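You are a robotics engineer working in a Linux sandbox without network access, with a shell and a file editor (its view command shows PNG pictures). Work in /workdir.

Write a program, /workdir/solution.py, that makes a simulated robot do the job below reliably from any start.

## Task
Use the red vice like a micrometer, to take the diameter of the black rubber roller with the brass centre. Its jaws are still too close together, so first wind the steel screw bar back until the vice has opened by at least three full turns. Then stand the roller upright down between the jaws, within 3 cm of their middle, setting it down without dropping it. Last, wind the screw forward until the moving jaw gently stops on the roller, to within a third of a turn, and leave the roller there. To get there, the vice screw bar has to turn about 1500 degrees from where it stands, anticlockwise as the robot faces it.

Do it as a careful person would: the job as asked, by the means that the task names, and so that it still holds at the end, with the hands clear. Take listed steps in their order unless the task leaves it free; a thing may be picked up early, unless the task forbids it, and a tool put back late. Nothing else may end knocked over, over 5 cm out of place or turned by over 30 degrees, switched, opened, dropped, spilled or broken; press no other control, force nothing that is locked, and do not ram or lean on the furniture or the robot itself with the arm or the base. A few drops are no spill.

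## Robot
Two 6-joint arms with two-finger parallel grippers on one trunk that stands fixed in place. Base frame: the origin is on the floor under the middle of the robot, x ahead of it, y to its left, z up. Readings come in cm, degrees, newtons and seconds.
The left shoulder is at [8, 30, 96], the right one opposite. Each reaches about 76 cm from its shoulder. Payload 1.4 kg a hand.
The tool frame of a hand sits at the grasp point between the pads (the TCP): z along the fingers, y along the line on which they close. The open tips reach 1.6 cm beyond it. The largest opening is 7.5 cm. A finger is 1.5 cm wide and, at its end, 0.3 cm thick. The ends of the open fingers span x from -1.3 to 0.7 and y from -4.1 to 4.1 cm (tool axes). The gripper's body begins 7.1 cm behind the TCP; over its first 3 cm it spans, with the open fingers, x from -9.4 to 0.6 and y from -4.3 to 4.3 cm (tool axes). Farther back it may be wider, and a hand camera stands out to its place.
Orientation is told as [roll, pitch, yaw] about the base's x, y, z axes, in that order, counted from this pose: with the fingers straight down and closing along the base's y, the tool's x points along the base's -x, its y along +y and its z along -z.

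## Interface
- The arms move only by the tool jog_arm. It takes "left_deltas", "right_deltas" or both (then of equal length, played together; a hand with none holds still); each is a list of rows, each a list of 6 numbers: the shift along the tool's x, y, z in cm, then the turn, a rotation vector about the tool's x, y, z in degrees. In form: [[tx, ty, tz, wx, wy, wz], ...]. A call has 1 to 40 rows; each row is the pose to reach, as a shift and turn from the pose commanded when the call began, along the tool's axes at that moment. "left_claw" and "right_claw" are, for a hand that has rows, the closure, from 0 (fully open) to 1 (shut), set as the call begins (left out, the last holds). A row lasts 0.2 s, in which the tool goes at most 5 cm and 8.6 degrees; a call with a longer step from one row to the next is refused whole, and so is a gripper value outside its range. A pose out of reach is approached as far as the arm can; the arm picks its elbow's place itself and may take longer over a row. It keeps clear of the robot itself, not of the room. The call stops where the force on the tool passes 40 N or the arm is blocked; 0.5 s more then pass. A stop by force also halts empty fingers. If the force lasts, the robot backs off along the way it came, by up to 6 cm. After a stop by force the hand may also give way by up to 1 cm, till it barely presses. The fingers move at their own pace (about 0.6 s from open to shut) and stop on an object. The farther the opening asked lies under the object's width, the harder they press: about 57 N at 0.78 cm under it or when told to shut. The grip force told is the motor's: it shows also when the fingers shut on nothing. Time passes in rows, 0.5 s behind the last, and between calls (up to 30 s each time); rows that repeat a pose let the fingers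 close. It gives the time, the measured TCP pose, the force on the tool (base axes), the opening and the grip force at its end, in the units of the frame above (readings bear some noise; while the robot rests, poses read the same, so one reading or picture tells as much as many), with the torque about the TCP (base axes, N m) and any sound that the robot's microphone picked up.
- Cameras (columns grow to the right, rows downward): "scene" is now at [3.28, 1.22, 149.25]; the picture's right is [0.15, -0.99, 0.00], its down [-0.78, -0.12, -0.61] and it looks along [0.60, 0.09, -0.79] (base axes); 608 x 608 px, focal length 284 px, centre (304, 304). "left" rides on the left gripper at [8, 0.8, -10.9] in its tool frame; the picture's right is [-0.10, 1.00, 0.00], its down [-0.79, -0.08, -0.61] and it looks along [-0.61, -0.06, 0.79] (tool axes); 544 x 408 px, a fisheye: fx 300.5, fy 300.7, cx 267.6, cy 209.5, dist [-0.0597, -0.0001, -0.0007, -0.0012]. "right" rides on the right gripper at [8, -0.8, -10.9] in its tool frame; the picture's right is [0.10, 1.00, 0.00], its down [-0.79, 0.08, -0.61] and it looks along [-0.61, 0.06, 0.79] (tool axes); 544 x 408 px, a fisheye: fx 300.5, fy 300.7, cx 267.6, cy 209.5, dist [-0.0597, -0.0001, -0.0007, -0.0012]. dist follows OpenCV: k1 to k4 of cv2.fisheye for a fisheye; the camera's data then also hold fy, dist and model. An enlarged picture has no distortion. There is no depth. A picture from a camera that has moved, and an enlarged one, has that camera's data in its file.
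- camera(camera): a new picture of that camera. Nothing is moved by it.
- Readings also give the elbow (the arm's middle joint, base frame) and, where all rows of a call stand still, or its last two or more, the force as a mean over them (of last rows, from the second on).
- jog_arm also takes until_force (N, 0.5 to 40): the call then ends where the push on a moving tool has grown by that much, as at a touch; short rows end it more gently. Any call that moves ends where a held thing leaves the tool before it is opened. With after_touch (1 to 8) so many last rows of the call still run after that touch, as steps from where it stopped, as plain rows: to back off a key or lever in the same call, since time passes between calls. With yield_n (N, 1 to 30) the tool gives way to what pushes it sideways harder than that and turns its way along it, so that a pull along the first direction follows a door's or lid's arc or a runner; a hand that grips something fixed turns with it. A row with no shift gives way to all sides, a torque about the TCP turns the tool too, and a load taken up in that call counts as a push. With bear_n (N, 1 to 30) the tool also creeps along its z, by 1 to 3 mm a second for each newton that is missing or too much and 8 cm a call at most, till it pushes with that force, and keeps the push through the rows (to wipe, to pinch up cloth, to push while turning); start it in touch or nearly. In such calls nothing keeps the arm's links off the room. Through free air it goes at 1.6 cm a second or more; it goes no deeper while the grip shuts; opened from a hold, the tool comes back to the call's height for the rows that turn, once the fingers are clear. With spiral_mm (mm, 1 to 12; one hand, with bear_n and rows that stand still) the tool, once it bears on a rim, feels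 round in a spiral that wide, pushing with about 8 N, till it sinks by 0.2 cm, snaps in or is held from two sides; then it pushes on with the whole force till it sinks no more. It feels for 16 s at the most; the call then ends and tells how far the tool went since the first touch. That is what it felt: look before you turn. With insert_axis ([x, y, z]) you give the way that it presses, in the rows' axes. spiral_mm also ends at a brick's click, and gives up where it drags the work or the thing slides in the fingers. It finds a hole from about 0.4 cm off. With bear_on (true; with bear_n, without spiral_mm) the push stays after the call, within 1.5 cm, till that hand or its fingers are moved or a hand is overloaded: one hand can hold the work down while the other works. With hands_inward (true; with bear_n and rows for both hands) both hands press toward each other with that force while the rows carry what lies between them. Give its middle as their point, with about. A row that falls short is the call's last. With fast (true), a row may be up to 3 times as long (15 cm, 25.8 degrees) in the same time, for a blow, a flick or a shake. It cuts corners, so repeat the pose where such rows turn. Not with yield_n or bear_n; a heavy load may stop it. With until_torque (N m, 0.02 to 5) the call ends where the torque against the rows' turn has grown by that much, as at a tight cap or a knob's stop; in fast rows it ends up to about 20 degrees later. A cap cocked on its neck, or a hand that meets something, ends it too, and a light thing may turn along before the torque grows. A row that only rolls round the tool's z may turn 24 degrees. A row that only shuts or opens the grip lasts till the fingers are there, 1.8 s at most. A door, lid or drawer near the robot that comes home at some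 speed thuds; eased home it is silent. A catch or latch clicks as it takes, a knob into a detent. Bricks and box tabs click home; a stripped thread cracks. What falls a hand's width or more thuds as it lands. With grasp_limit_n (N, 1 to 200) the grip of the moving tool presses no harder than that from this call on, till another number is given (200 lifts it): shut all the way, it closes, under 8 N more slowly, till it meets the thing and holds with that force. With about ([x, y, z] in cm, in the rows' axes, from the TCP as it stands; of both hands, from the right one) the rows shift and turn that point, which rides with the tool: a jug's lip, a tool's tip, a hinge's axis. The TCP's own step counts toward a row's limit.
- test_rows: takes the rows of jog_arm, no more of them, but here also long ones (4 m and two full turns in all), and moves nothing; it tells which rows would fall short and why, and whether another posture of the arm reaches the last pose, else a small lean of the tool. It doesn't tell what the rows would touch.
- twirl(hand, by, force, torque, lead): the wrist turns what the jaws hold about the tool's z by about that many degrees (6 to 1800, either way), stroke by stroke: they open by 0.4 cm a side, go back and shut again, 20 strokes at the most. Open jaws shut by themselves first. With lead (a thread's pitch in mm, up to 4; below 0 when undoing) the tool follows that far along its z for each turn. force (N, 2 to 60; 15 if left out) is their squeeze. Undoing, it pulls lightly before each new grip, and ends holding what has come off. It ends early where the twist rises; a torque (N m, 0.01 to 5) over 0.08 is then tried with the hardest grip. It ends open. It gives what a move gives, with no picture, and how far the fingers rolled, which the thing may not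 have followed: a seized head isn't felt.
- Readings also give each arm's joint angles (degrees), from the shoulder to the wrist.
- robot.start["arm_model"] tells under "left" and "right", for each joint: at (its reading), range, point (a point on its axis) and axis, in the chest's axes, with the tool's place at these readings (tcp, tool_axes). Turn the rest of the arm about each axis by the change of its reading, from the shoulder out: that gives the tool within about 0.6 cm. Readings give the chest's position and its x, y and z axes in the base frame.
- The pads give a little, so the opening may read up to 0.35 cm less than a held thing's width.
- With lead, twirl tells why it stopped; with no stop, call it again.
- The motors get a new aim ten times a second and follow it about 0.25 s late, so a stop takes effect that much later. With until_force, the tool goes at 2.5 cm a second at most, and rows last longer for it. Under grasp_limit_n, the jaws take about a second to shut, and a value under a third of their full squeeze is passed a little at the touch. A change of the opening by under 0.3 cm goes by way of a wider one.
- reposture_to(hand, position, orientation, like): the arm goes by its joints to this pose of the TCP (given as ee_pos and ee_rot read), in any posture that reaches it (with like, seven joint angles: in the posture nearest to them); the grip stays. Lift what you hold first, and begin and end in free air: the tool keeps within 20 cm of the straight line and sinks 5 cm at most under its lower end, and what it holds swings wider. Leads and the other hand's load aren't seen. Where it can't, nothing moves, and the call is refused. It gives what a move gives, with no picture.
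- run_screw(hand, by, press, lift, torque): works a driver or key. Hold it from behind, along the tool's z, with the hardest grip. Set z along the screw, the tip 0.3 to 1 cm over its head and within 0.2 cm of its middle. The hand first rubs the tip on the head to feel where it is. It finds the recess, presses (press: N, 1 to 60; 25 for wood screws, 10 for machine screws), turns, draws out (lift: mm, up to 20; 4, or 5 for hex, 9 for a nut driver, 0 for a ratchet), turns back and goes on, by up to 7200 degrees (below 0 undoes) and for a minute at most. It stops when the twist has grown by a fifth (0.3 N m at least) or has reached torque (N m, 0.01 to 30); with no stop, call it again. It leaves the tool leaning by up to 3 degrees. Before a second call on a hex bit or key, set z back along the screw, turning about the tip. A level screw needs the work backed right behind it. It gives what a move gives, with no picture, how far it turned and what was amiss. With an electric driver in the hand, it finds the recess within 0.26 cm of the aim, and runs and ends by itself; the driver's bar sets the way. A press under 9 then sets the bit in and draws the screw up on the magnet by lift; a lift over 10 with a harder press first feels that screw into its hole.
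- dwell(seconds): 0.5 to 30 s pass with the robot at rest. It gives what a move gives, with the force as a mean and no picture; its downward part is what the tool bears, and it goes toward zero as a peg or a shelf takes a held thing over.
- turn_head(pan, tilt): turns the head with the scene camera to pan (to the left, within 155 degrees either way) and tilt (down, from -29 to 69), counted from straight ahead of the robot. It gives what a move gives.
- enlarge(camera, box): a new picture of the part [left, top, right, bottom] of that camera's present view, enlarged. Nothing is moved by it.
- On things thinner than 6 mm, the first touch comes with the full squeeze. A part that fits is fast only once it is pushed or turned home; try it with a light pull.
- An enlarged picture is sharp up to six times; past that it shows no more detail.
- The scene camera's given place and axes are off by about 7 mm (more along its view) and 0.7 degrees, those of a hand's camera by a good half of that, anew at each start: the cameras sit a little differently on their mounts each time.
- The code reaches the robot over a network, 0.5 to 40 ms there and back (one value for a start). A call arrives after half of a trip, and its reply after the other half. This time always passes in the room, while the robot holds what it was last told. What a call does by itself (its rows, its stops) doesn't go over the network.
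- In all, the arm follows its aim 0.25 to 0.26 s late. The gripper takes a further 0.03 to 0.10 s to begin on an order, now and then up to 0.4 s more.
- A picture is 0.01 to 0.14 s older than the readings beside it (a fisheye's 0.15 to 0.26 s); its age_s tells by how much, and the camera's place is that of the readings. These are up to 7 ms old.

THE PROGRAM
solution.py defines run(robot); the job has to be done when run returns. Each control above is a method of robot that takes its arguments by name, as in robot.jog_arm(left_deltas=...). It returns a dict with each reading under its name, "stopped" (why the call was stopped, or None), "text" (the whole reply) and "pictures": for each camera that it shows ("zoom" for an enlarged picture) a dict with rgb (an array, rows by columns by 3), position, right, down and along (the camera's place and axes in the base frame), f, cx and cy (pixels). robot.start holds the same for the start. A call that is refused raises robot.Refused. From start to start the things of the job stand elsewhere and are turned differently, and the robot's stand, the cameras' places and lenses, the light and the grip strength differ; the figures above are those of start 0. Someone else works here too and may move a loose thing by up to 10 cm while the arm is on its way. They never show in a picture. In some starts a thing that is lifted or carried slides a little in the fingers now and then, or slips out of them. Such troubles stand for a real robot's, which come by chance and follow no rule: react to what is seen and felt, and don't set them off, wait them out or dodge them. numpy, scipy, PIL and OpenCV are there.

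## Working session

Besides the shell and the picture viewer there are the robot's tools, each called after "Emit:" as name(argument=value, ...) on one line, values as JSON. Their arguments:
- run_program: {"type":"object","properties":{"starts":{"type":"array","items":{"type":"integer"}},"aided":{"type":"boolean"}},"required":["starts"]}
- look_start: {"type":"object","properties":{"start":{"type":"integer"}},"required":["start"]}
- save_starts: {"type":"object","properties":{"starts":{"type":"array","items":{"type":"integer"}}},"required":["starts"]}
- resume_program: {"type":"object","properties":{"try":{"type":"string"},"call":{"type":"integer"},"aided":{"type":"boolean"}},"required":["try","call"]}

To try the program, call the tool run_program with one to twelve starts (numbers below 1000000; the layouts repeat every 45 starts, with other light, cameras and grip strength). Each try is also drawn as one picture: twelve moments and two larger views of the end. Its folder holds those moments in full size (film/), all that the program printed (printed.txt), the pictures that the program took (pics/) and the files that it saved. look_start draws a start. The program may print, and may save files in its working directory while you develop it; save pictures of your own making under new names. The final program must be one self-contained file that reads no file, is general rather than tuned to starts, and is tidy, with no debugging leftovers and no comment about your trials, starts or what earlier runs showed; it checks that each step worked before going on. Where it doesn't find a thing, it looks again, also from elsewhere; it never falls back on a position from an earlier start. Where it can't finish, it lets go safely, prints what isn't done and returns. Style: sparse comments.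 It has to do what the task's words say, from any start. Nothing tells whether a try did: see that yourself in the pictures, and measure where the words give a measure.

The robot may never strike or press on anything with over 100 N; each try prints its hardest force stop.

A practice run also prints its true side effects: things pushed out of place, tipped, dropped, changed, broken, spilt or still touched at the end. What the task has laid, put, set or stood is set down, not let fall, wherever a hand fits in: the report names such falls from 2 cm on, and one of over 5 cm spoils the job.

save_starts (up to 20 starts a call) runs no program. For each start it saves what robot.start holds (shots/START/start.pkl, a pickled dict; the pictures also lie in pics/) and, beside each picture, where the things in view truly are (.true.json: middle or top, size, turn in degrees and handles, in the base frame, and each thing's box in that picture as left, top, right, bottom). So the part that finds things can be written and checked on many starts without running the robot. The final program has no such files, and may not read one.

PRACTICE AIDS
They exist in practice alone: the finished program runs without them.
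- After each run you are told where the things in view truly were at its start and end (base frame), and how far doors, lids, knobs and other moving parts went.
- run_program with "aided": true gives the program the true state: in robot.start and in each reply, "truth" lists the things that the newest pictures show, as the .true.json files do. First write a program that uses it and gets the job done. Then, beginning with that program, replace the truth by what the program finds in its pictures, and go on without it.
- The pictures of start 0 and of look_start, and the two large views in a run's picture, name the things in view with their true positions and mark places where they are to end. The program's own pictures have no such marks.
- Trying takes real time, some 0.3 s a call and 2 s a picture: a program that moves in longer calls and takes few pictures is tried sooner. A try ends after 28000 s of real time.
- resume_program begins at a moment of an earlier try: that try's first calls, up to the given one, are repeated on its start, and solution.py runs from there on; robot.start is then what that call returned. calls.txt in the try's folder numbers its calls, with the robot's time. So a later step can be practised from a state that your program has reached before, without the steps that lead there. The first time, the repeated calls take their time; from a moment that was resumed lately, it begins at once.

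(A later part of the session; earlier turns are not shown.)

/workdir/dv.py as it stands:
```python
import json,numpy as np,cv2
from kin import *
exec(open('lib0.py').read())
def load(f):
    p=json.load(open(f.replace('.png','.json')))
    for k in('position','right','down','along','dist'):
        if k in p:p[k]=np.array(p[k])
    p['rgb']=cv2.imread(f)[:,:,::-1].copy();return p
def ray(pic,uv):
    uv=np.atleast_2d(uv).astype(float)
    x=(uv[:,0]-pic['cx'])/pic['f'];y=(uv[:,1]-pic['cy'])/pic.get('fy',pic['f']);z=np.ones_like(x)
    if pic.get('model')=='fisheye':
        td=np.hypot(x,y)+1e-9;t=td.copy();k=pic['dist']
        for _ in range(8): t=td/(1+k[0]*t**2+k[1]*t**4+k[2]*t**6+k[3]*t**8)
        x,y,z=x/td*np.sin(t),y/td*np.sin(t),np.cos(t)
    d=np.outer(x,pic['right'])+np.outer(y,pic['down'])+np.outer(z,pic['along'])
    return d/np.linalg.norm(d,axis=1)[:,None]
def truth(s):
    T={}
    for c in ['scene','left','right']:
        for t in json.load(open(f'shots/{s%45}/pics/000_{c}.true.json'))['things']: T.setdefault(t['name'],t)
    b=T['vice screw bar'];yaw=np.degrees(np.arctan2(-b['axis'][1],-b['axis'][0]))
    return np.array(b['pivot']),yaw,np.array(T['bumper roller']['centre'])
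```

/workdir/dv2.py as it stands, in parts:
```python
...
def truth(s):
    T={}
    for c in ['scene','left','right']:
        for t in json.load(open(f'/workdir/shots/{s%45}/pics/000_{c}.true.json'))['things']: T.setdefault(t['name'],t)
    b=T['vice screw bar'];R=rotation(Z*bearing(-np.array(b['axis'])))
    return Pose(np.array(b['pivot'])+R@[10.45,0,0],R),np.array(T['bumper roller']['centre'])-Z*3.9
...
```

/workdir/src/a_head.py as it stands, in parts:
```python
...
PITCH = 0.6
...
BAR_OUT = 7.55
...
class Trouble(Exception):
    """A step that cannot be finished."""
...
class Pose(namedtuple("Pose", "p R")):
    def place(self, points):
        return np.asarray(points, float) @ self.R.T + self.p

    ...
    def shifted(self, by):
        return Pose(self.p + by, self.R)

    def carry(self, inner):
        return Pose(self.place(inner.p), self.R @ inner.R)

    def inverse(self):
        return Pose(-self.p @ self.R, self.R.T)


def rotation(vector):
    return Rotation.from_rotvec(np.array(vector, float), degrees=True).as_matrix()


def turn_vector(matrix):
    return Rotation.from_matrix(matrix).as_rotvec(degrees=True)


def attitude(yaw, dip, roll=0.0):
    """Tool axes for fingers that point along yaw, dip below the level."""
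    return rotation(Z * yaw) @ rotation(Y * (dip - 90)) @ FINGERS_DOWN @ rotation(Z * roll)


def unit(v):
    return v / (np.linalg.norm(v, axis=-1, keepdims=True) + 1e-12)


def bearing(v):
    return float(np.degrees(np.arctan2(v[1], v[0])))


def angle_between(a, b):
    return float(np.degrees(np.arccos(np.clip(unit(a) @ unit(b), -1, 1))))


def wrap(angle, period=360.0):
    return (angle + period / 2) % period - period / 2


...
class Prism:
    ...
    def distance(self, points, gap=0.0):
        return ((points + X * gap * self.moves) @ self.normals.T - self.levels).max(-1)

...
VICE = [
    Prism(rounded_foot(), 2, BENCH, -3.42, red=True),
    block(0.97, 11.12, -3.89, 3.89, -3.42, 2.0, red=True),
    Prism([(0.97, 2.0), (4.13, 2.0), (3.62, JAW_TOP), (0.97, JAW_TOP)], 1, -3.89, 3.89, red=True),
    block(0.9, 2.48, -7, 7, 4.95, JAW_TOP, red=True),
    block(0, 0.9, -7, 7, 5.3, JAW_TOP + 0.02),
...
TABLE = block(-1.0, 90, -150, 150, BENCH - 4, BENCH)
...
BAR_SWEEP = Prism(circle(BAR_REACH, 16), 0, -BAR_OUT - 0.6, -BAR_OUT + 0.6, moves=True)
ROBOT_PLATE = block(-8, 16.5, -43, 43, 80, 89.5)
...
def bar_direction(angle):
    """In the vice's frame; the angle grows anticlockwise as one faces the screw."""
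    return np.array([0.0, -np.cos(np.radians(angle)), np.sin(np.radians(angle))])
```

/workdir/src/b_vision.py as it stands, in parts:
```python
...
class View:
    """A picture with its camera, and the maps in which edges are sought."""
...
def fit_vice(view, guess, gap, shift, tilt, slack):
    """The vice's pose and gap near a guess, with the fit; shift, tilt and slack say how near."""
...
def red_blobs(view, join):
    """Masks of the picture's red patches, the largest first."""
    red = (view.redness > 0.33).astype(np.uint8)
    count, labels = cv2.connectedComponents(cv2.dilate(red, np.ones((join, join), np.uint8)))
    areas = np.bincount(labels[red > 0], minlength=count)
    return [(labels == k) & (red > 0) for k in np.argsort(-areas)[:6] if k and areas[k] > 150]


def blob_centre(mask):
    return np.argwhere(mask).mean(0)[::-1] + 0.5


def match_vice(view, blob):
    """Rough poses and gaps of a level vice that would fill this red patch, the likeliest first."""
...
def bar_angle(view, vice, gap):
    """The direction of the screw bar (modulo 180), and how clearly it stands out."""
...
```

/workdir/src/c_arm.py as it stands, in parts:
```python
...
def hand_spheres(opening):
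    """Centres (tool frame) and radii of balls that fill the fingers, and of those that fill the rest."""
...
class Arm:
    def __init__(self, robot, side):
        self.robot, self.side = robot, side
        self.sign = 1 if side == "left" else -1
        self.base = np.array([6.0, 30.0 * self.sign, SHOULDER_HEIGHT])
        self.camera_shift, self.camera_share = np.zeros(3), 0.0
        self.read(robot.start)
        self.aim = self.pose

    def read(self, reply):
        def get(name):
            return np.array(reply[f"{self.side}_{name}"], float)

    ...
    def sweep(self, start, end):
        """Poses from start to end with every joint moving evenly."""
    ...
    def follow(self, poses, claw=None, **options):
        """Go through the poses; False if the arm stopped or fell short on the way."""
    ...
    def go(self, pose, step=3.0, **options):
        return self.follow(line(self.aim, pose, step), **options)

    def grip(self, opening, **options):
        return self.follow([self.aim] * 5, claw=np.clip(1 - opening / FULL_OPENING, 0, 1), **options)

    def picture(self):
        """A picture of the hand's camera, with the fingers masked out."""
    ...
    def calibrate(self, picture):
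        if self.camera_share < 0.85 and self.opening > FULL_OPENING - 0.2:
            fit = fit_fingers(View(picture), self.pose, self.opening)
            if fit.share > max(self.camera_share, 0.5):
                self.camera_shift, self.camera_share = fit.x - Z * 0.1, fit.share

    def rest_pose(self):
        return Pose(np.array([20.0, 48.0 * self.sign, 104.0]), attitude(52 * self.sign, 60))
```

```bash
cd /workdir; ls runs; ls runs/009_start0; cat runs/009_start0/printed.txt | head -60; cat shots/0/pics/000_scene.true.json | head -120
```

```text
002_start1
005_start0
006_start0
007_start14
007_start24
007_start5
008_start10
008_start15
008_start21
008_start33
008_start34
008_start37
008_start4
008_start6
009_start0
calls.txt
film
film.png
pics
printed.txt
solution.py
[-0.78  0.43  0.59] 0.9880952380952381
 left p [ 20.    48.02 104.09] err [0.   0.02 0.09] F [1.7 1.1 3.4] w 7.49 q [ 52. -26. 113.  63.  -0.   1.]
[ 0.21 -0.23  0.23] 0.9761904761904762
 right p [ 20.06 -47.86 104.05] err [0.06 0.14 0.05] F [ 2.  -3.5  5.2] w 7.51 q [-52. -26. 113.  63.  -0.  -0.]
True
 right p [ 46.46   5.14 103.46] err [ 0.18 -0.14  0.64] F [ 1.1 -1.1  2.2] w 7.51 q [ 39.  12. 117. -32.   5.  -0.]
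far Q [-7.63 -0.12  5.54] drift [-0.23 -0.19  0.59] [-2.46 -0.75  2.01] 0.78 171 [0.13 0.04 0.02] bar [-0.27  6.71] 2880.0
90 Q [-4.23 -0.23  5.93] drift [-0.14 -0.12  0.7 ] [-2.41 -0.58  1.8 ] 0.76 150 [0.11 0.03 0.02] bar [-0.43  5.32] 2880.0
180 Q [-3.74  5.16  1.14] drift [-0.29 -0.02  0.36] [-2.39 -1.63  1.79] 0.64 126 [0.15 0.04 0.04] bar [-0.64  8.44] 2880.0
270 Q [-4.26  0.38 -5.54] drift [-0.   -0.25  0.42] [-2.38 -1.03  1.72] 0.63 85 [0.15 0.03 0.07] bar [-0.22  3.25] 2880.0
0 Q [-4.2  -5.23 -0.92] drift [ 0.04 -0.31  0.45] [-2.37 -1.64  1.54] 0.64 96 [0.15 0.05 0.06] bar [-0.36  6.56] 2880.0
90 Q [-3.88 -0.35  4.77] drift [-0.09 -0.18  0.76] [-2.48 -0.74  2.06] 0.77 172 [0.11 0.03 0.02] bar [-0.58  8.26] 2880.0
 right p [51.87 10.46 95.99] err [ 0.03 -0.29  0.41] F [-3.7 -4.6  0.8] w 0.02 q [ 40.  35. 103. -41.   5.  -1.]
in Q [-0.27 -0.23  5.94] drift [-0.02 -0.13  0.75] [-2.45 -0.63  2.02] 0.77 136 [0.1  0.03 0.02] bar [-0.42 10.03] 2880.0
True 180 lag 1.28 F -3.5 [-0.6 -1.   3.5]
True 270 lag 3.55 F -5.9 [-4.5  3.9  3.4]
270 Q [ 0.86  4.04 -1.9 ] drift [ 0.36 -0.46  0.45] [-2.69 -1.28  0.94] 0.7 82 [0.12 0.04 0.06] bar [46.98  1.89] 2927.5
True 360 lag 1.79 F -4.3 [-7.2  8.9 -4.3]
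True 450 lag -1.64 F 0.8 [ 2.3  3.4 -2.3]
True 540 lag 0.64 F -2.2 [ 0.2 -0.8  2.2]
True 630 lag 1.95 F -3.3 [-6.5 -1.9  3.5]
630 Q [-0.31  1.85 -4.3 ] drift [ 0.75 -0.03  0.6 ] [-2.61 -1.5   1.69] 0.61 73 [0.15 0.04 0.08] bar [0.94 2.63] 2960.8
True 720 lag 3.87 F -3.5 [-6.   0.5 -3.5]
True 810 lag 1.08 F -2.1 [ 3.5  0.6 -3.8]
True 900 lag 2.29 F -4.8 [-1.5 -3.   4.8]
True 990 lag 3.89 F -6.6 [-8.3  1.   4.5]
990 Q [ 0.68  3.89 -1.07] drift [0.92 0.14 0.29] [-2.75 -2.69  0.89] 0.44 59 [0.15 0.05 0.06] bar [40.05  1.92] 3100.9
True 1080 lag 0.54 F -4.0 [-5.9  8.9 -4. ]
True 1170 lag -0.88 F 0.4 [ 2.4  3.  -1.8]
True 1260 lag 0.78 F -2.7 [0.1 0.7 2.7]
True 1350 lag 2.08 F -3.1 [-3.5  0.9  2. ]
1350 Q [-0.82  2.2  -3.98] drift [1.97 0.87 0.3 ] [-2.81 -4.49  3.13] 0.46 57 [0.17 0.05 0.09] bar [4.7  2.57] 3139.7
True 1440 lag 4.05 F -4.5 [-7.5  0.9 -4.5]
True 1530 lag 1.54 F -3.6 [ 5.2  0.1 -6.2]
1608 Q [-1.38 -1.92 -1.06] drift [0.78 1.7  0.59] [-1.75 -1.18  1.67] 0.51 98 [0.14 0.05 0.03] bar [168.39   6.05] 3228.8
{"time_s": 0.0, "things": [{"name": "vice screw bar", "centre": [52.1, 11.1, 89.6], "handles": [[52.0, 11.0, 89.6]], "moves": "turns", "axis": [-0.71, -0.71, 0.0], "pivot": [53.2, 12.2, 89.6], "now": 2880.0, "shut_open": [0.0, 200.0], "box": [269, 284, 320, 314]}, {"name": "bumper roller", "centre": [72.8, 35.1, 88.9], "size": [5.2, 5.2, 7.9], "yaw": 150.0, "tilt": 0, "foot_top_z": [85.0, 92.9], "box": [223, 226, 243, 255]}, {"name": "vice jaw", "centre": [57.4, 16.4, 92.0], "moves": "slides", "axis": [-0.71, -0.71, 0.0], "now": 4.8, "shut_open": [0.0, 8.0], "box": [255, 251, 306, 303]}, {"name": "drive shaft", "centre": [48.1, 62.1, 86.2], "size": [22.0, 2.4, 2.4], "yaw": -44.0, "tilt": 0, "foot_top_z": [85.0, 87.4], "box": [141, 275, 157, 288]}, {"name": "drive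 shaft", "centre": [53.7, 68.0, 86.2], "size": [22.0, 2.4, 2.4], "yaw": -41.0, "tilt": 0, "foot_top_z": [85.0, 87.4]}, {"name": "demagnetiser hold button", "centre": [64.6, 64.6, 89.3], "handles": [[64.3, 64.3, 89.3]], "moves": "slides", "axis": [0.71, 0.71, 0.0], "now": -0.0, "shut_open": [0.0, 0.4]}]}
```

View /workdir/runs/009_start0/film.png

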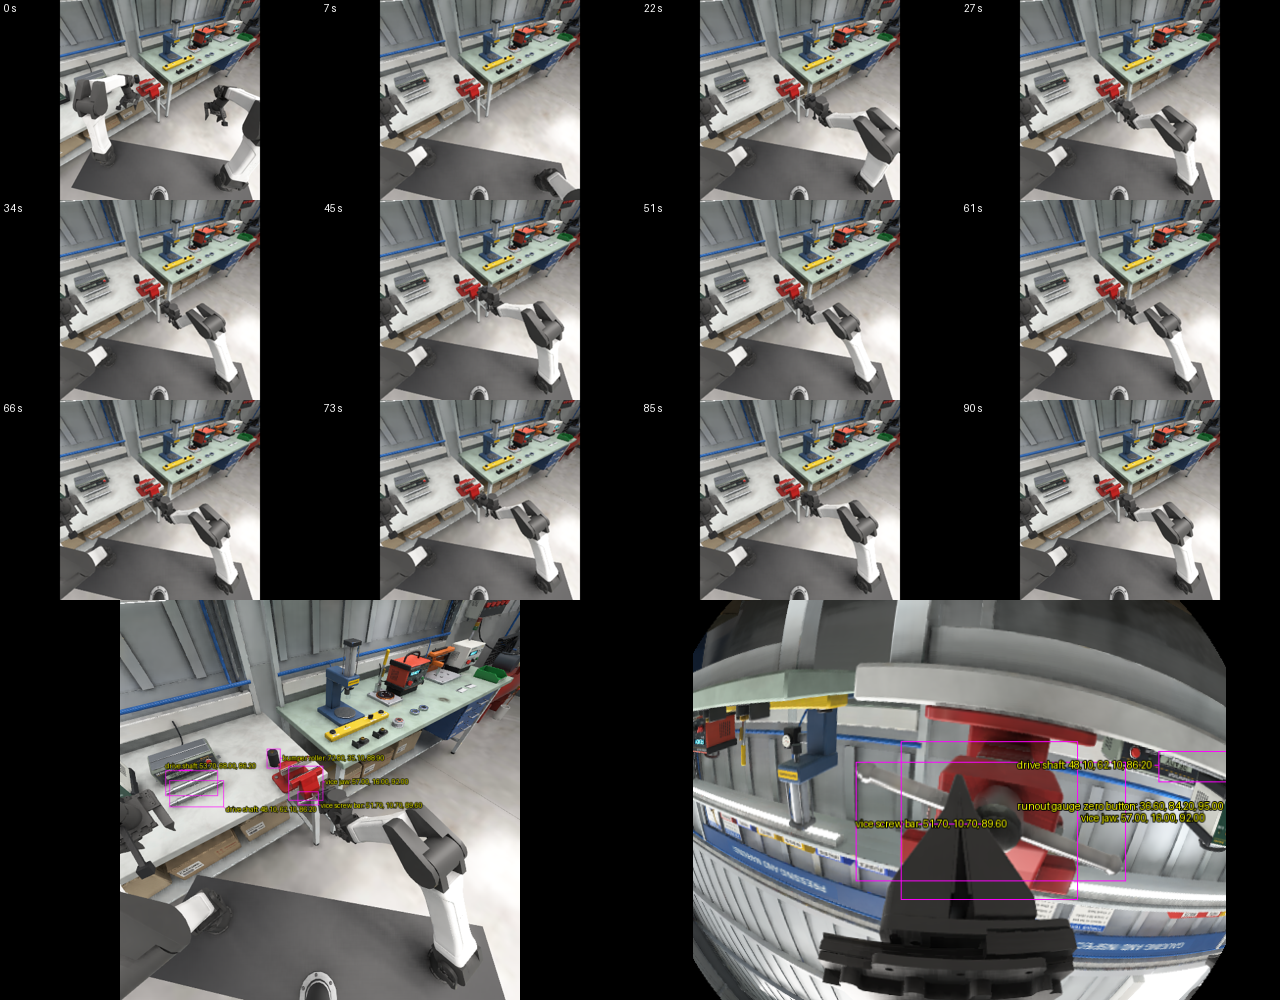

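```bash
cd /workdir; cat >> src/c_arm.py <<'EOF'
EOF
python - <<'EOF'
import re
s=open('/workdir/src/c_arm.py').read()
s=s.replace("""        self.camera_shift, self.camera_share = np.zeros(3), 0.0
""","""        self.camera_shift, self.camera_share = np.zeros(3), 0.0
        self.vice, self.drift, self.twist = None, np.zeros(3), np.eye(3)
""")
s+='''
    def outer(self, inner):
        """The pose to command for one in the vice's frame."""
        p, R = self.vice.carry(inner)
        return Pose(p + self.drift, self.twist @ R)

    def inner(self, pose=None):
        p, R = pose or self.pose
        return self.vice.inverse().carry(Pose(p - self.drift, self.twist.T @ R))

    def vice_as_read(self):
        return self.pose.carry(self.inner().inverse())

    def settle_on(self, seen):
        """Take up the error of the readings, given the vice's pose as the hand's camera sees it."""
        p, R = self.vice.carry(seen.inverse().carry(self.pose))
        self.drift, self.twist = self.pose.p - p, self.pose.R @ R.T
'''
open('/workdir/src/c_arm.py','w').write(s)
EOF
cat > src/d_crank.py <<'EOF'


# ---------------------------------------------------------------- pushing the bar round

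CRANK_RADIUS, CRANK_DEPTH, BAR_RADIUS = 6.0, 1.8, 0.45
ENTRY_LAG, STAND_OFF = 35.0, 4.5
TIP_CORNERS = np.array([(x, y, 1.6) for x in (0.65, -0.5) for y in (0.3, -0.3)])
TIP_EDGES = np.array([(x, y * s, 1.0) for x, y in ((0.06, -0.24), (1.0, -0.1)) for s in (1, -1)])


def room(spheres, poses, things, gap):
    """The least distance between balls carried by the poses and the things."""
    centres = np.vstack([pose.place(spheres[:, :3]) for pose in poses])
    radii = np.tile(spheres[:, 3], len(poses))
    return min((thing.distance(centres, gap) - radii).min() for thing in things)


def tip_section(R, depth):
    """Where the edges of the shut fingers (tool frame) cross a plane that their tip has passed by depth."""
    ahead = TIP_CORNERS @ R[0]
    return TIP_CORNERS - TIP_EDGES * ((ahead - ahead.mean() + depth) / (TIP_EDGES @ R[0]))[:, None]


class Crank:
    """A way to push the bar half a turn at a time with the shut fingers, from the angle first on."""

    def __init__(self, arm, R, sense, first):
        self.arm, self.R, self.sense, self.first = arm, R, sense, first
        self.arc = first + sense * np.arange(-ENTRY_LAG, 181, 27)
        pushes = np.array([self.tangent(angle) for angle in self.arc[1:]])
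        section, edges = tip_section(R, CRANK_DEPTH), TIP_EDGES @ R.T
        leading = (pushes @ R @ section.T).argmax(1)
        self.point = section[leading].mean(0)
        self.slopes = np.degrees(np.arctan2(-(pushes * edges[leading]).sum(1), edges[leading, 0]))

    def tangent(self, angle):
        return bar_direction(angle + 90 * self.sense)

    def pose(self, angle, gap, back=0.0, lead=0.0):
        at = bar_direction(angle) * CRANK_RADIUS + self.tangent(angle) * lead - X * (gap + BAR_OUT + back)
        return Pose(at - self.R @ self.point, self.R)

    def slack(self, gap):
        poses = [self.pose(angle, gap, back, lead) for angle in self.arc
                 for back, lead in ((STAND_OFF, 0), (0, 4.0))]
        return self.arm.slack(self.arm.vice.place([pose.p for pose in poses]),
                              np.tile(self.arm.vice.R @ self.R, (len(poses), 1, 1))).min()

    def clearance(self, gap):
        fingers, rest = hand_spheres(0.0)
        poses = [self.pose(angle, gap) for angle in self.arc]
        behind = [self.arm.vice.carry(self.pose(angle, gap, STAND_OFF)) for angle in self.arc]
        return min(room(fingers, poses, VICE, gap) + 1.0, room(rest, poses, VICE + [TABLE, BAR_SWEEP], gap),
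                   room(rest, behind, [ROBOT_PLATE], 0.0))


def plan_crank(arms, sense, gaps):
    """The crank with the least slope for the bar to slip off, that has room at these gaps."""
    cranks = []
    for yaw, dip, roll in itertools.product(range(-50, 51, 10), range(-10, 41, 10), range(-90, 91, 30)):
        R = attitude(yaw, dip, roll)
        if (unit(TIP_EDGES) @ R[0]).min() > 0.35:
            for arm in arms:
                if arm.slack(*arm.vice.carry(Pose(-X * (gaps[0] + BAR_OUT), R))) > 8:
                    cranks += [Crank(arm, R, sense, first) for first in range(0, 360, 30)]

    def awkwardness(crank):
        return crank.slopes.max() + 0.3 * angle_between(crank.R[:, 2], X)

    best, least = None, np.inf
    for crank in sorted(cranks, key=awkwardness):
        cost = awkwardness(crank)
        if cost >= least:
            break
        slack = min(crank.slack(gap) for gap in gaps)
        cost += 2 * max(16 - slack, 0)
        if slack > 2 and cost < least:
            clearance = min(crank.clearance(gap) for gap in gaps)
            cost += 20 * max(2.0 - clearance, 0)
            if clearance > 0.5 and cost < least:
                best, least = crank, cost
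    if best is None:
        raise Trouble("neither hand can get at the screw bar")
    return best
EOF
cat > t10.py <<'EOF'
exec(open('dv2.py').read())
for f in ('c_arm','d_crank'): exec(open(f'/workdir/src/{f}.py').read())
class Rb: pass
seen=set()
for s in range(45):
    vice,rol=truth(s)
    key=tuple(np.round(vice.p/3))
    if key in seen: continue
    seen.add(key)
    r=Rb();r.start=pickle.load(open(f'shots/{s}/start.pkl','rb'))
    arms=[Arm(r,x) for x in('left','right')]
    for a in arms:a.vice=vice
    for sense in(1,-1):
        t=time.time();c=plan_crank(arms,sense,(4.8,7.3))
        z=c.R[:,2];yaw=bearing(z);dip=-np.degrees(np.arcsin(z[2]));roll=turn_vector(attitude(yaw,dip).T@c.R)[2]
        print(s,vice.p,round(bearing(vice.R[:,0])),sense,c.arm.side,np.round([yaw,dip,roll]),c.first,'slope',c.slopes.round(0),'slack %.0f clr %.1f'%(min(c.slack(g) for g in(4.8,7.3)),min(c.clearance(g) for g in(4.8,7.3))),c.point,'%.1fs'%(time.time()-t))
EOF
python t10.py
```

```text
0 [60.59 19.59 89.6 ] 45 1 right [  0.  10. -30.] 120 slope [12.  4. -3. -9. -9.  2. 12.] slack 19 clr 1.6 [ 0.08  0.06 -0.22] 0.4s
0 [60.59 19.59 89.6 ] 45 -1 right [ 0. 10. 30.] 60 slope [12.  4. -3. -9. -9.  2. 12.] slack 20 clr 1.6 [ 0.08 -0.06 -0.22] 0.5s
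1 [57.09 16.09 89.6 ] 45 1 right [10. 10. 30.] 60 slope [ 17.   4.  -5. -13. -14.  -3.   8.] slack 18 clr 1.6 [ 0.03  0.07 -0.26] 0.4s
1 [57.09 16.09 89.6 ] 45 -1 right [-10.  10. -30.] 120 slope [ 17.   4.  -5. -13. -14.  -3.   8.] slack 17 clr 1.6 [ 0.03 -0.07 -0.26] 0.4s
2 [57.09  8.99 89.6 ] 45 1 right [ 0. 20. 90.] 60 slope [19.  3. -5. -7. -7. -7. 20.] slack 22 clr 1.8 [-0.26 -0.2  -0.24] 0.4s
2 [57.09  8.99 89.6 ] 45 -1 right [  0.  20. -90.] 120 slope [19.  3. -5. -7. -7. -7. 20.] slack 21 clr 1.8 [-0.26  0.2  -0.24] 0.4s
4 [49.99 23.19 89.6 ] 45 1 right [10. 10. 30.] 60 slope [ 17.   4.  -5. -13. -14.  -3.   8.] slack 18 clr 1.6 [ 0.03  0.07 -0.26] 0.4s
4 [49.99 23.19 89.6 ] 45 -1 right [-10.  10.   0.] 90 slope [  8.  -1.  -7. -11. -10.   4.  16.] slack 15 clr 1.7 [ 0.07 -0.05 -0.25] 0.4s
5 [49.99 16.09 89.6 ] 45 1 right [  0.  20. -30.] 120 slope [ 11.  -3. -12. -19. -17.  -2.  14.] slack 24 clr 1.2 [-0.02  0.06 -0.34] 0.5s
5 [49.99 16.09 89.6 ] 45 -1 right [  0.  20. -90.] 120 slope [19.  3. -5. -7. -7. -7. 20.] slack 20 clr 1.8 [-0.26  0.2  -0.24] 0.3s
6 [ 51.75 -24.    89.6 ] 0 1 left [-30.  10.  30.] 30 slope [48. 44. 43. 36. 20.  1. -7.] slack 22 clr 1.2 [ 0.07  0.41 -0.76] 2.7s
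6 [ 51.75 -24.    89.6 ] 0 -1 left [-30.  20.  90.] 150 slope [26. 25. 22. 13.  6. -3. -5.] slack 13 clr 1.0 [-1.05  0.09  0.05] 1.7s
7 [60.59 12.59 89.6 ] 45 1 right [10. 10.  0.] 90 slope [  8.  -1.  -7. -11. -10.   4.  16.] slack 16 clr 1.7 [ 0.07  0.05 -0.25] 0.4s
7 [60.59 12.59 89.6 ] 45 -1 right [ 0. 10. 30.] 60 slope [12.  4. -3. -9. -9.  2. 12.] slack 14 clr 1.6 [ 0.08 -0.06 -0.22] 0.4s
9 [53.59 12.59 89.6 ] 45 1 right [ 0. 20. 90.] 60 slope [19.  3. -5. -7. -7. -7. 20.] slack 20 clr 1.8 [-0.26 -0.2  -0.24] 0.3s
9 [53.59 12.59 89.6 ] 45 -1 right [  0.  20. -90.] 120 slope [19.  3. -5. -7. -7. -7. 20.] slack 20 clr 1.8 [-0.26  0.2  -0.24] 0.3s
10 [64.19  1.99 89.6 ] 45 1 right [10. 10.  0.] 90 slope [  8.  -1.  -7. -11. -10.   4.  16.] slack 19 clr 1.7 [ 0.07  0.05 -0.25] 0.3s
10 [64.19  1.99 89.6 ] 45 -1 right [ 0. 10. 30.] 60 slope [12.  4. -3. -9. -9.  2. 12.] slack 16 clr 1.6 [ 0.08 -0.06 -0.22] 0.3s
11 [53.59 19.59 89.6 ] 45 1 right [10. 10. 30.] 60 slope [ 17.   4.  -5. -13. -14.  -3.   8.] slack 17 clr 1.6 [ 0.03  0.07 -0.26] 0.4s
11 [53.59 19.59 89.6 ] 45 -1 right [-10.  10. -30.] 120 slope [ 17.   4.  -5. -13. -14.  -3.   8.] slack 17 clr 1.6 [ 0.03 -0.07 -0.26] 0.4s
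14 [58.49 -7.59 89.6 ] -45 1 left [ 0. 20. 90.] 60 slope [19.  3. -5. -7. -7. -7. 20.] slack 20 clr 1.8 [-0.26 -0.2  -0.24] 0.4s
14 [58.49 -7.59 89.6 ] -45 -1 left [  0.  20. -90.] 120 slope [19.  3. -5. -7. -7. -7. 20.] slack 24 clr 1.8 [-0.26  0.2  -0.24] 0.4s
24 [ 51.75 -29.    89.6 ] 0 1 right [-30.  30.  60.] 60 slope [ 52.  42.  20.   0. -13. -23. -24.] slack 6 clr 1.3 [ 0.14  0.1  -0.9 ] 1.7s
24 [ 51.75 -29.    89.6 ] 0 -1 right [  0.  40. -90.] 180 slope [ 54.  51.  41.  17.  -9. -19. -25.] slack 8 clr 1.2 [ 0.49 -0.31 -1.01] 1.8s
37 [64.19 16.09 89.6 ] 45 1 right [  0.  10. -30.] 120 slope [12.  4. -3. -9. -9.  2. 12.] slack 20 clr 1.6 [ 0.08  0.06 -0.22] 0.4s
37 [64.19 16.09 89.6 ] 45 -1 right [ 0. 10. 30.] 60 slope [12.  4. -3. -9. -9.  2. 12.] slack 22 clr 1.6 [ 0.08 -0.06 -0.22] 0.4s
44 [64.19  8.99 89.6 ] 45 1 right [  0.  10. -30.] 120 slope [12.  4. -3. -9. -9.  2. 12.] slack 14 clr 1.6 [ 0.08  0.06 -0.22] 0.4s
44 [64.19  8.99 89.6 ] 45 -1 right [ 0. 10. 30.] 60 slope [12.  4. -3. -9. -9.  2. 12.] slack 18 clr 1.6 [ 0.08 -0.06 -0.22] 0.4s
```

```bash
cd /workdir; cat t7.py | head -50; cat t9.py | head -60; cat runs/009_start0/calls.txt | head -20
```

```text
from dv import *
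import pickle
from scipy.ndimage import map_coordinates
def toolcam(d,h):
    pic=dict(d['pictures'][h]);R=from_euler(d[h+'_ee_rot']);p=np.array(d[h+'_ee_pos'])
    pic['position']=R.T@(pic['position']-p)
    for k in('right','down','along'):pic[k]=R.T@pic[k]
    return pic
res={1:[],-1:[]};W=[]
for s in range(50):
    d=pickle.load(open(f'shots/{s}/start.pkl','rb'))
    for h in('left','right'):
        pic=toolcam(d,h)
        if s<4:print(s,h,pic['position'],pic['along'],pic['right'],pic['f'],pic['cx'],pic['cy'])
        g=pic['rgb'].max(2).astype(float)
        for sg in(1,-1):
            y=sg*d[h+'_gripper_width']/2
            u=project(pic,[0,y,1.6])[0];u2=project(pic,[-.5,y+sg*.3,-1.5])[0]
            x0,y0=int(u[0])-40,int(u[1])-40;c=g[y0:y0+110,x0:x0+80]
            bg=np.median(c[:25]);m=(c<(bg+50)/2).astype(np.uint8);n,lab=cv2.connectedComponents(m)
            seed=lab[100]; 
            if not seed.any():continue
            k=np.bincount(seed[seed>0]).argmax();m=lab==k
            ys=np.where(m.any(1))[0];t=ys[0]
            if t<3 or bg<130 or m[t+40].sum()>45:continue
            row=[]
            for dy in(0,3,8,16,24,32,40):
                xs=np.where(m[t+dy])[0];inn=xs[-1]+1 if sg<0 else xs[0];out=xs[0] if sg<0 else xs[-1]+1
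                r=ray(pic,[x0+inn,y0+t+dy+.5*(dy>0)])[0];P=pic['position']+r*(y-pic['position'][1])/r[1]
                # depth-fixed coordinates: plane through nominal tip, normal = along
                Q=[]
                for uu in(inn,out):
                    r=ray(pic,[x0+uu,y0+t+dy+.5*(dy>0)])[0];nrm=np.array([np.cos(np.radians(25)),0,-np.sin(np.radians(25))])
                    Q+=list(pic['position']+r*((np.array([0,0,1.6])-pic['position'])@nrm)/(r@nrm)-[0,y,0])
                row.append(np.r_[P,Q])
            res[sg].append(row)
            if len(W)<24:W.append(cv2.resize(pic['rgb'][y0:y0+110,x0:x0+80,::-1],None,fx=2,fy=2))
for sg in res:
    a=np.array(res[sg]);print(sg,len(a));print(np.median(a,0));print(a.std(0)[[0,4]])
cv2.imwrite('v/a.png',np.vstack([np.hstack(W[:12]),np.hstack(W[12:24])]))
from dv2 import *
O=[];W=[]
for s in range(50):
    d=pickle.load(open(f'shots/{s}/start.pkl','rb'))
    for h in('left','right'):
        v=View(d['pictures'][h]);T=toolpose(d,h);f=fit_fingers(v,T,d[h+'_gripper_width']);O.append(np.r_[f.x,f.share,f.doubt])
        if len(W)<4 and s>1:
            v=View(d['pictures'][h],T.R@f.x)
            for b in finger_bodies(7.5):v.hide(T.place(b))
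            W.append(overlay(v,T.place(np.vstack(finger_bodies(7.5)))))
O=np.array(O);print(O.mean(0),O.std(0),np.sort(O[:,3])[:12],O[::2].mean(0),O[1::2].mean(0))
cv2.imwrite('v/a.png',np.hstack(W[:3]))
for dd in sorted(glob.glob('runs/008*')):
    f1,f2=sorted(glob.glob(dd+'/pics/*zoom.png'));T,rp=truth(startof(f1));t0=time.time()
    v=View(loadpic(f1));M=match_vice(v,red_blobs(v,25)[0]);ov,P,g=M[0];t1=time.time()
    P2,g2,fit=fit_vice(v,P,g,2.5,5,2)
    print(dd,round(ov,2),T.local(P.p),g,'->',T.local(P2.p),turn_vector(T.R.T@P2.R),round(g2,2),round(fit.share,2),fit.count,np.array(bar_angle(v,P2,g2)),round(t1-t0,1),round(time.time()-t1,1))
    v=View(loadpic(f2))
    r,fit=fit_roller(v,Pose(P2.place(T.local(rp)),P2.R),[2,2,.01,.01,.01],2);print('    roller',P2.local(r.p)-T.local(rp),fit.share,fit.count,shows_brass(v,r))

for f in ['runs/007_start24/pics/011_left.png','runs/007_start24/pics/013_left.png','runs/007_start5/pics/010_left.png','runs/007_start5/pics/012_left.png','runs/007_start14/pics/013_right.png']:
    T,rp=truth(startof(f));v=View(loadpic(f));P,g,fit=fit_vice(v,T,4.8,2.5,5,.5)
    r,f2=fit_roller(v,Pose(P.place(T.local(rp)),P.R),[1,1,1,.01,.01],1.5)
    print(f,T.local(P.p),round(g,2),round(fit.share,2),fit.count,'roller',P.local(r.p)-T.local(rp),round(f2.share,2),f2.doubt,np.array(bar_angle(v,P,g)))
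1 1.2 s jog_arm
2 3.5 s jog_arm
3 4.8 s jog_arm
4 7.1 s jog_arm
5 12.2 s jog_arm
6 13.3 s jog_arm
7 14.3 s dwell
8 14.3 s camera
9 15.5 s dwell
10 21.7 s jog_arm
11 22.6 s jog_arm
12 23.6 s dwell
13 23.6 s camera
14 24.9 s dwell
15 26.0 s jog_arm
16 27.0 s dwell
17 27.0 s camera
18 29.3 s dwell
19 30.4 s jog_arm
20 31.4 s dwell
```

```bash
cd /workdir; python - <<'EOF'
import pickle
d=pickle.load(open('shots/0/start.pkl','rb'))
for k,v in d.items():
    print(repr(k), str(v)[:200] if k not in('pictures',) else {c:list(p.keys()) for c,p in v.items()})
EOF
ls runs/008_start4/pics; cat runs/008_start4/solution.py | tail -40
```

```text
'stopped' None
'text' t: 0.0
left_ee_pos: [39.78, 29.8, 88.5]
left_ee_rot: [-0.4, -0.2, -0.5]
left_contact_force: [-0.4, 0.1, -0.5]
left_torque: [-0.02, 0.0, -0.01]
left_gripper_width: 7.49
left_finger_force: 0.1
left_join
't' 0.0
'left_ee_pos' [39.78, 29.8, 88.5]
'left_ee_rot' [-0.4, -0.2, -0.5]
'left_contact_force' [-0.4, 0.1, -0.5]
'left_torque' [-0.02, 0.0, -0.01]
'left_gripper_width' 7.49
'left_finger_force' 0.1
'left_joint angles' [0.2, 26.8, 0.0, 93.2, 59.9, 89.6, -0.3]
'left_elbow' [20.0, 29.92, 119.58]
'right_ee_pos' [39.74, -30.21, 88.44]
'right_ee_rot' [-0.4, 0.0, 0.2]
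'right_contact_force' [-0.3, -0.1, 0.4]
'right_torque' [-0.04, 0.0, -0.03]
'right_gripper_width' 7.51
'right_finger_force' 0.1
'right_joint angles' [-0.1, 26.8, 0.0, 93.3, 59.9, 90.4, -0.3]
'right_elbow' [19.65, -29.72, 119.61]
'chest position' [-0.01, 0.0, 95.99]
'chest axes' [[1.0, 0.0, 0.0], [0.0, 1.0, 0.0], [0.0, 0.0, 1.0]]
'head pan, tilt' [8.8, 52.4]
'pictures' {'scene': ['position', 'right', 'down', 'along', 'f', 'cx', 'cy', 'age_s', 'rgb'], 'right': ['position', 'right', 'down', 'along', 'f', 'cx', 'cy', 'fy', 'dist', 'model', 'age_s', 'rgb'], 'left': ['position', 'right', 'down', 'along', 'f', 'cx', 'cy', 'fy', 'dist', 'model', 'age_s', 'rgb']}
'arm_model' {'left': {'at': [0.19, 26.77, 0.0, 93.18, 59.9, 89.57, -0.31], 'range': [[-148.0, 173.0], [-88.0, 118.0], [0.0, 0.0], [2.0, 175.0], [-88.0, 88.0], [2.0, 178.0], [-118.0, 118.0]], 'point': [[6.0, 30.0,
000_left.json
000_left.png
000_right.json
000_right.png
000_scene.json
000_scene.png
006_scene.json
006_scene.png
007_zoom.json
007_zoom.png
008_zoom.json
008_zoom.png
        return r
    def show(s,tag=''):
        print(tag,s.side,'t',s.r['t'],'p',s.p,'err',s.p-s.cp,rvec(s.R@s.cR.T),'F',s.f,'T',s.tq,'w',s.w,s.ff,'q',s.q,s.r['stopped'] or '',[ (k,v) for k,v in s.r.items() if 'reach' in k])
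    def rows(s,poses,claw=None,**kw):
        for i in range(0,len(poses),40):
            ch=poses[i:i+40]
            rows=[[float(x) for x in np.r_[s.cR.T@(p-s.cp),rvec(s.cR.T@R)]] for p,R in ch]
            a={s.side+'_deltas':rows}
            if claw is not None:a[s.side+'_claw']=claw
            r=s.read(s.robot.jog_arm(**a,**kw))
            if r['stopped']:
                s.cp,s.cR=s.p.copy(),s.R.copy();return r
            s.cp,s.cR=ch[-1]
        return r
    def line(s,p,R=None,step=3.,turn=6.,hold=0,**kw):
        R=s.cR if R is None else R;p=np.array(p,float)
        w=rvec(s.cR.T@R);n=int(max(1,np.ceil(np.linalg.norm(p-s.cp)/step),np.ceil(np.linalg.norm(w)/turn)))
        return s.rows([(s.cp+(p-s.cp)*k/n,s.cR@rv(w*k/n)) for k in range(1,n+1)]+[(p,R)]*hold,**kw)
    def repos(s,p,R):
        r=s.read(s.robot.reposture_to(hand=s.side,position=[float(x) for x in p],orientation=[float(x) for x in to_euler(R)]))
        s.cp,s.cR=np.array(p,float),R;return r
def project(pic,P):
    d=np.atleast_2d(P)-pic['position'];x,y,z=d@pic['right'],d@pic['down'],d@pic['along']
    if pic.get('model')=='fisheye':
        r=np.hypot(x,y)+1e-9;t=np.arctan2(r,z);k=pic['dist'];td=t*(1+k[0]*t**2+k[1]*t**4+k[2]*t**6+k[3]*t**8)
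        return np.stack([pic['cx']+pic['f']*td*x/r,pic['cy']+pic['fy']*td*y/r],-1)
    return np.stack([pic['cx']+pic['f']*x/z,pic['cy']+pic['f']*y/z],-1)
def zoom_at(robot,scene,P,half):
    u=project(scene,P)[0];h=half*scene['f']/((np.array(P)-scene['position'])@scene['along'])
    return robot.enlarge(camera='scene',box=[int(u[0]-h),int(u[1]-h),int(u[0]-h)+int(2*h),int(u[1]-h)+int(2*h)])['pictures']['zoom']
def run(robot):
    T={t['name']:t for t in robot.start['truth']}
    b=T['vice screw bar'];c=np.array(b['centre']);a=-np.array(b['axis']);a/=np.linalg.norm(a)
    L,Rr=Arm(robot,'left'),Arm(robot,'right')
    for A,s in ((L,1),(Rr,-1)):
        A.line(A.p+[0,0,9])
        A.line([24,42*s,104],hand(34*s,60))
    sc=robot.camera(camera='scene')['pictures']['scene']
    zoom_at(robot,sc,c+a*9,17)
    zoom_at(robot,sc,c+a*30,28)
```

```bash
cd /workdir; cat > src/e_job.py <<'EOF'


# ---------------------------------------------------------------- the job

OPENING_TURN = 1450.0


class Job:
    def __init__(self, robot):
        self.robot = robot
        self.arms = [Arm(robot, side) for side in ("left", "right")]
        self.vice = None
        self.bar = self.first_bar = self.first_gap = 0.0

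    @property
    def gap(self):
        return self.first_gap + (self.bar - self.first_bar) * PITCH / 360

    # ---- looking

    def scenes(self):
        """The head's view as it stands, then from other sides."""
        yield View(self.robot.camera(camera="scene")["pictures"]["scene"])
        for pan, tilt in ((0, 45), (35, 50), (-35, 50), (70, 45), (-70, 45)):
            self.robot.turn_head(pan=pan, tilt=tilt)
            yield View(self.robot.camera(camera="scene")["pictures"]["scene"])

    def enlarged(self, scene, pixel, half):
        half = int(np.clip(half, 25, scene.size.min() // 2 - 1))
        left, top = (int(c) for c in np.clip(np.subtract(pixel, half), 0, scene.size - 2 * half))
        box = [left, top, left + 2 * half, top + 2 * half]
        return View(self.robot.enlarge(camera="scene", box=box)["pictures"]["zoom"])

    def find_vice(self):
        for scene in self.scenes():
            for blob in red_blobs(scene, 5):
                view = self.enlarged(scene, blob_centre(blob), 1.4 * np.sqrt(blob.sum()))
                for patch in red_blobs(view, 25)[:1]:
                    for overlap, guess, gap in match_vice(view, patch)[:4]:
                        if overlap < 0.6:
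                            break
                        pose, gap, fit = fit_vice(view, guess, gap, 2.5, 5, 2)
                        log("vice", round(overlap, 2), pose.p, round(gap, 2), round(fit.share, 2), fit.count)
                        if fit.share > 0.55 and fit.count > 100 and angle_between(pose.R[:, 2], Z) < 5:
                            self.vice = Pose(pose.p, rotation(Z * bearing(pose.R[:, 0])))
                            self.first_gap = gap
                            self.bar = self.first_bar = bar_angle(view, pose, gap)[0]
                            for arm in self.arms:
                                arm.vice = self.vice
                            return
        raise Trouble("the vice was not found")

    def sight(self, arm, shift=1.0, slack=0.1):
        """Correct an arm by its camera's view of the vice; gives the view and the gap seen, or None."""
        view = arm.picture()
        pose, gap, fit = fit_vice(view, arm.vice_as_read(), self.gap, shift, 2 * shift + 1, slack)
        good = fit.share > 0.5 and fit.count > 40
        if good:
            arm.settle_on(pose)
        log("sight", good, round(fit.share, 2), fit.count, "gap", round(gap, 2), round(self.gap, 2), arm.drift, turn_vector(arm.twist), fit.doubt[[0, 1, 2, 6]])
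        return (view, gap) if good else None

    # ---- the screw

    def push(self, crank, angle, goal):
        """Push the bar on to the goal, the aim running ahead of the soft arm by as much as it gives."""
        arm, sense = crank.arm, crank.sense
        lead = sunk = 0.0
        while True:
            angle += sense * np.clip(sense * (goal - self.bar), 4, 15)
            arm.go(arm.outer(crank.pose(angle, self.gap, -sunk, lead)))
            here, aimed = arm.inner(), arm.inner(arm.aim)
            at = here.place(crank.point) + X * (self.gap + BAR_OUT)
            lag = aimed.place(crank.point) - here.place(crank.point)
            angle += wrap(bar_bearing(at) - angle)
            lead = np.clip(lag @ crank.tangent(angle), 0, 5.0)
            sunk = np.clip(sunk - 0.6 * at[0], -1, 2)
            front = crank.front(here, self.gap, angle)
            if sense * (front - self.bar) > 0 and lead > 0.5:
                self.bar = front
            log("  %.0f r %.1f x %.1f lead %.1f sunk %.1f F %.1f front %.0f true %s tilt %.0f" % (angle, np.hypot(*at[1:]), at[0], lead, sunk, -arm.force @ self.vice.R @ crank.tangent(angle), front, true_bar(), angle_between(here.R[:, 2], crank.R[:, 2])))
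            if sense * (goal - front) < 3:
                return angle

    def stroke(self, crank, most):
        arm, sense = crank.arm, crank.sense
        ahead = (sense * (self.bar - crank.first) + 20) % 180 - 20
        shift = crank.first + sense * ahead - self.bar
        self.bar, self.first_bar = self.bar + shift, self.first_bar + shift
        angle = self.bar - sense * ENTRY_LAG
        arm.go(arm.outer(crank.pose(angle, self.gap, STAND_OFF)))
        seen = self.sight(arm)
        if seen:
            log("bar", np.array(bar_angle(seen[0], arm.vice_as_read(), self.gap)), self.bar % 180, true_bar())
        arm.go(arm.outer(crank.pose(angle, self.gap)), step=1.5)
        angle = self.push(crank, angle, self.bar + sense * min(180 - ahead, most))
        arm.go(arm.outer(crank.pose(angle - sense * 10, self.gap)))
        arm.go(arm.outer(crank.pose(angle - sense * 10, self.gap, STAND_OFF)))

    def reach_for(self, crank):
        arm = crank.arm
        ready = crank.pose(crank.first - crank.sense * ENTRY_LAG, self.gap, STAND_OFF + 3)
        arm.follow(arm.sweep(arm.aim, arm.outer(ready.shifted(Z * 8))))
        arm.go(arm.outer(ready))
        self.sight(arm, 2.0, 0.5)
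        arm.grip(0, grasp_limit_n=20)

    def open_vice(self):
        crank = plan_crank(self.arms, 1, (self.gap, self.gap + OPENING_TURN * PITCH / 360))
        self.reach_for(crank)
        while self.bar - self.first_bar < OPENING_TURN - 10:
            self.stroke(crank, OPENING_TURN - (self.bar - self.first_bar))
            if DEV_STROKES and self.bar - self.first_bar > DEV_STROKES * 180 - 100: break


def run(robot):
    robot = Spy(robot)
    job = Job(robot)
    for arm in job.arms:
        arm.calibrate(robot.start["pictures"][arm.side])
        arm.go(arm.pose.shifted(Z * 9))
        arm.follow(arm.sweep(arm.aim, arm.rest_pose()))
    job.find_vice()
    job.open_vice()
EOF
python - <<'EOF'
s=open('/workdir/src/d_crank.py').read()
s=s.replace('''    def slack(self, gap):''','''    def front(self, tool, gap, angle):
        """The angle of a bar that lies against the fingers of this tool, which is near angle."""
        depth = tool.place(TIP_CORNERS)[:, 0].mean() + gap + BAR_OUT
        corners = tool.place(tip_section(tool.R, depth))
        return angle + self.sense * max(self.sense * wrap(bar_bearing(corner) - angle)
                                        + np.degrees(BAR_RADIUS / np.hypot(*corner[1:])) for corner in corners)

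    def slack(self, gap):''')
open('/workdir/src/d_crank.py','w').write(s)
s=open('/workdir/src/a_head.py').read()
s+='''

def bar_bearing(point):
    return float(np.degrees(np.arctan2(point[2], -point[1])))
'''
open('/workdir/src/a_head.py','w').write(s)
EOF
cat > src/x_dev.py <<'EOF'


# ---- dev
np.set_printoptions(precision=2,suppress=True,linewidth=220)
LOG=open('log.txt','w')
def log(*a): print(*a,file=LOG,flush=True)
TRUTH={}
DEV_STROKES=3
class Spy:
    def __init__(s,r):
        s.r=r;s.start=r.start;s.Refused=r.Refused;s.note(r.start)
    def note(s,reply):
        for t in reply.get('truth',[]) or []: TRUTH[t['name']]=t
    def __getattr__(s,n):
        f=getattr(s.r,n)
        def g(**k):
            reply=f(**k);s.note(reply)
            if reply.get('stopped'): log('STOPPED',n,reply['stopped'])
            for key in reply:
                if 'reach' in key or 'sound' in key or 'heard' in key: log('NOTE',key,reply[key])
            return reply
        return g
def true_bar(): return TRUTH.get('vice screw bar',{}).get('now')
EOF
cat > mk.sh <<'EOF'
cd /workdir; cat src/a_head.py src/b_vision.py src/c_arm.py src/d_*.py src/e_job.py src/x_dev.py "$@" > solution.py; python -m py_compile solution.py
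EOF
sh mk.sh
```

```text
(no output)
```

Emit:
run_program(starts=[0,6,24], aided=true)

```text
start 0: the program ran to its end; ended at 70 s after 72 calls; force stops 0; side effects: none; picture: runs/010_start0/film.png
truly, at the start (base frame, cm): vice screw bar middle [52.1, 11.1, 89.6], turned to 2880.0 degrees (shut 0.0, open 200.0); bumper roller middle [72.8, 35.1, 88.9], turned 150.0 degrees; vice jaw middle [57.4, 16.4, 92.0], slid to 4.8 (shut 0.0, open 8.0); drive shaft middle [48.1, 62.1, 86.2], turned -44.0 degrees; drive shaft middle [53.7, 68.0, 86.2], turned -41.0 degrees; demagnetiser hold button middle [64.6, 64.6, 89.3], slid to -0.0 (shut 0.0, open 0.4)
truly, at the end (base frame, cm): vice screw bar middle [51.5, 10.5, 89.6], turned to 3360.1 degrees (shut 0.0, open 200.0); bumper roller middle [72.8, 35.1, 88.9], turned 150.0 degrees; vice jaw middle [56.8, 15.8, 92.0], slid to 5.6 (shut 0.0, open 8.0); drive shaft middle [48.1, 62.1, 86.2], turned -44.0 degrees; belt pulley middle [8.6, 84.8, 86.3], turned -48.0 degrees; drive shaft middle [53.7, 68.0, 86.2], turned -41.0 degrees
truly, parts that move: vice screw bar turns from 0 (shut) to 200 (open) degrees: 2880 at the start, 2880 to 3360.1 on the way, 3360.1 at the end; vice jaw slides from 0 (shut) to 80 (open) mm: 48 at the start, 48 to 56 on the way, 56 at the end; demagnetiser hold button slides from 0 (shut) to 4 (open) mm: -0 at the start, -0 to -0 on the way, -0 at the end; runout gauge zero button slides from 0 (shut) to 4 (open) mm: -0 at the start, -0 to -0 on the way, -0 at the end

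start 6: the program ran to its end; ended at 3625 s after 4903 calls; force stops 1, the hardest at 40 N; side effects: none; picture: runs/010_start6/film.png
truly, at the start (base frame, cm): vice screw bar middle [39.7, -24.0, 89.6], turned to 2880.0 degrees (shut 0.0, open 200.0); bumper roller middle [77.8, -20.3, 88.9], turned -161.0 degrees; vice jaw middle [47.2, -24.0, 92.0], slid to 4.8 (shut 0.0, open 8.0); belt pulley middle [61.0, 58.8, 86.3], turned -93.0 degrees; drive shaft middle [74.1, 14.9, 86.2], turned -89.0 degrees; runout gauge zero button middle [80.4, 38.7, 95.0], slid to -0.0 (shut 0.0, open 0.4)
truly, at the end (base frame, cm): vice screw bar middle [38.7, -24.0, 89.6], turned to 3450.4 degrees (shut 0.0, open 200.0); bumper roller middle [77.8, -20.3, 88.9], turned -161.0 degrees; vice jaw middle [46.2, -24.0, 92.0], slid to 5.75 (shut 0.0, open 8.0)
truly, parts that move: vice screw bar turns from 0 (shut) to 200 (open) degrees: 2880 at the start, 2880 to 3450.4 on the way, 3450.4 at the end; vice jaw slides from 0 (shut) to 80 (open) mm: 48 at the start, 48 to 57.5 on the way, 57.5 at the end; runout gauge zero button slides from 0 (shut) to 4 (open) mm: -0 at the start, -0 to -0 on the way, -0 at the end; pressed-in bush slides from 0 (shut) to 10 (open) mm: 0 at the start, 0 to 0 on the way, 0 at the end; air press left button slides from 0 (shut) to 4 (open) mm: -0 at the start, -0 to -0 on the way, -0 at the end

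start 24: the program ran to its end; ended at 131 s after 137 calls; force stops 19, the hardest at 50 N; side effects: none; picture: runs/010_start24/film.png
truly, at the start (base frame, cm): vice screw bar middle [39.7, -29.0, 89.6], turned to 2880.0 degrees (shut 0.0, open 200.0); bumper roller middle [70.1, -27.2, 88.9], turned 87.0 degrees; vice jaw middle [47.2, -29.0, 92.0], slid to 4.8 (shut 0.0, open 8.0); belt pulley middle [61.0, 53.8, 86.3], turned -93.0 degrees; drive shaft middle [65.8, 9.9, 86.2], turned -89.0 degrees; drive shaft middle [73.9, 10.1, 86.2], turned -86.0 degrees; bushed bracket middle [59.0, -74.7, 86.7], turned -86.0 degrees; runout gauge zero button middle [80.4, 33.7, 95.0], slid to -0.0 (shut 0.0, open 0.4); pressed-in bush middle [59.0, -75.0, 87.7], slid to 0.0 (shut 0.0, open 1.0); belt pulley middle [60.8, 65.9, 86.3], turned -87.0 degrees
truly, at the end (base frame, cm): vice screw bar middle [38.7, -29.0, 89.6], turned to 3471.4 degrees (shut 0.0, open 200.0); bumper roller middle [70.1, -27.2, 88.9], turned 87.0 degrees; vice jaw middle [46.2, -29.0, 92.0], slid to 5.79 (shut 0.0, open 8.0)
truly, parts that move: vice screw bar turns from 0 (shut) to 200 (open) degrees: 2880 at the start, 2880 to 3471.4 on the way, 3471.4 at the end; vice jaw slides from 0 (shut) to 80 (open) mm: 48 at the start, 48 to 57.9 on the way, 57.9 at the end; runout gauge zero button slides from 0 (shut) to 4 (open) mm: -0 at the start, -0 to -0 on the way, -0 at the end; pressed-in bush slides from 0 (shut) to 10 (open) mm: 0 at the start, 0 to 0 on the way, 0 at the end
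```

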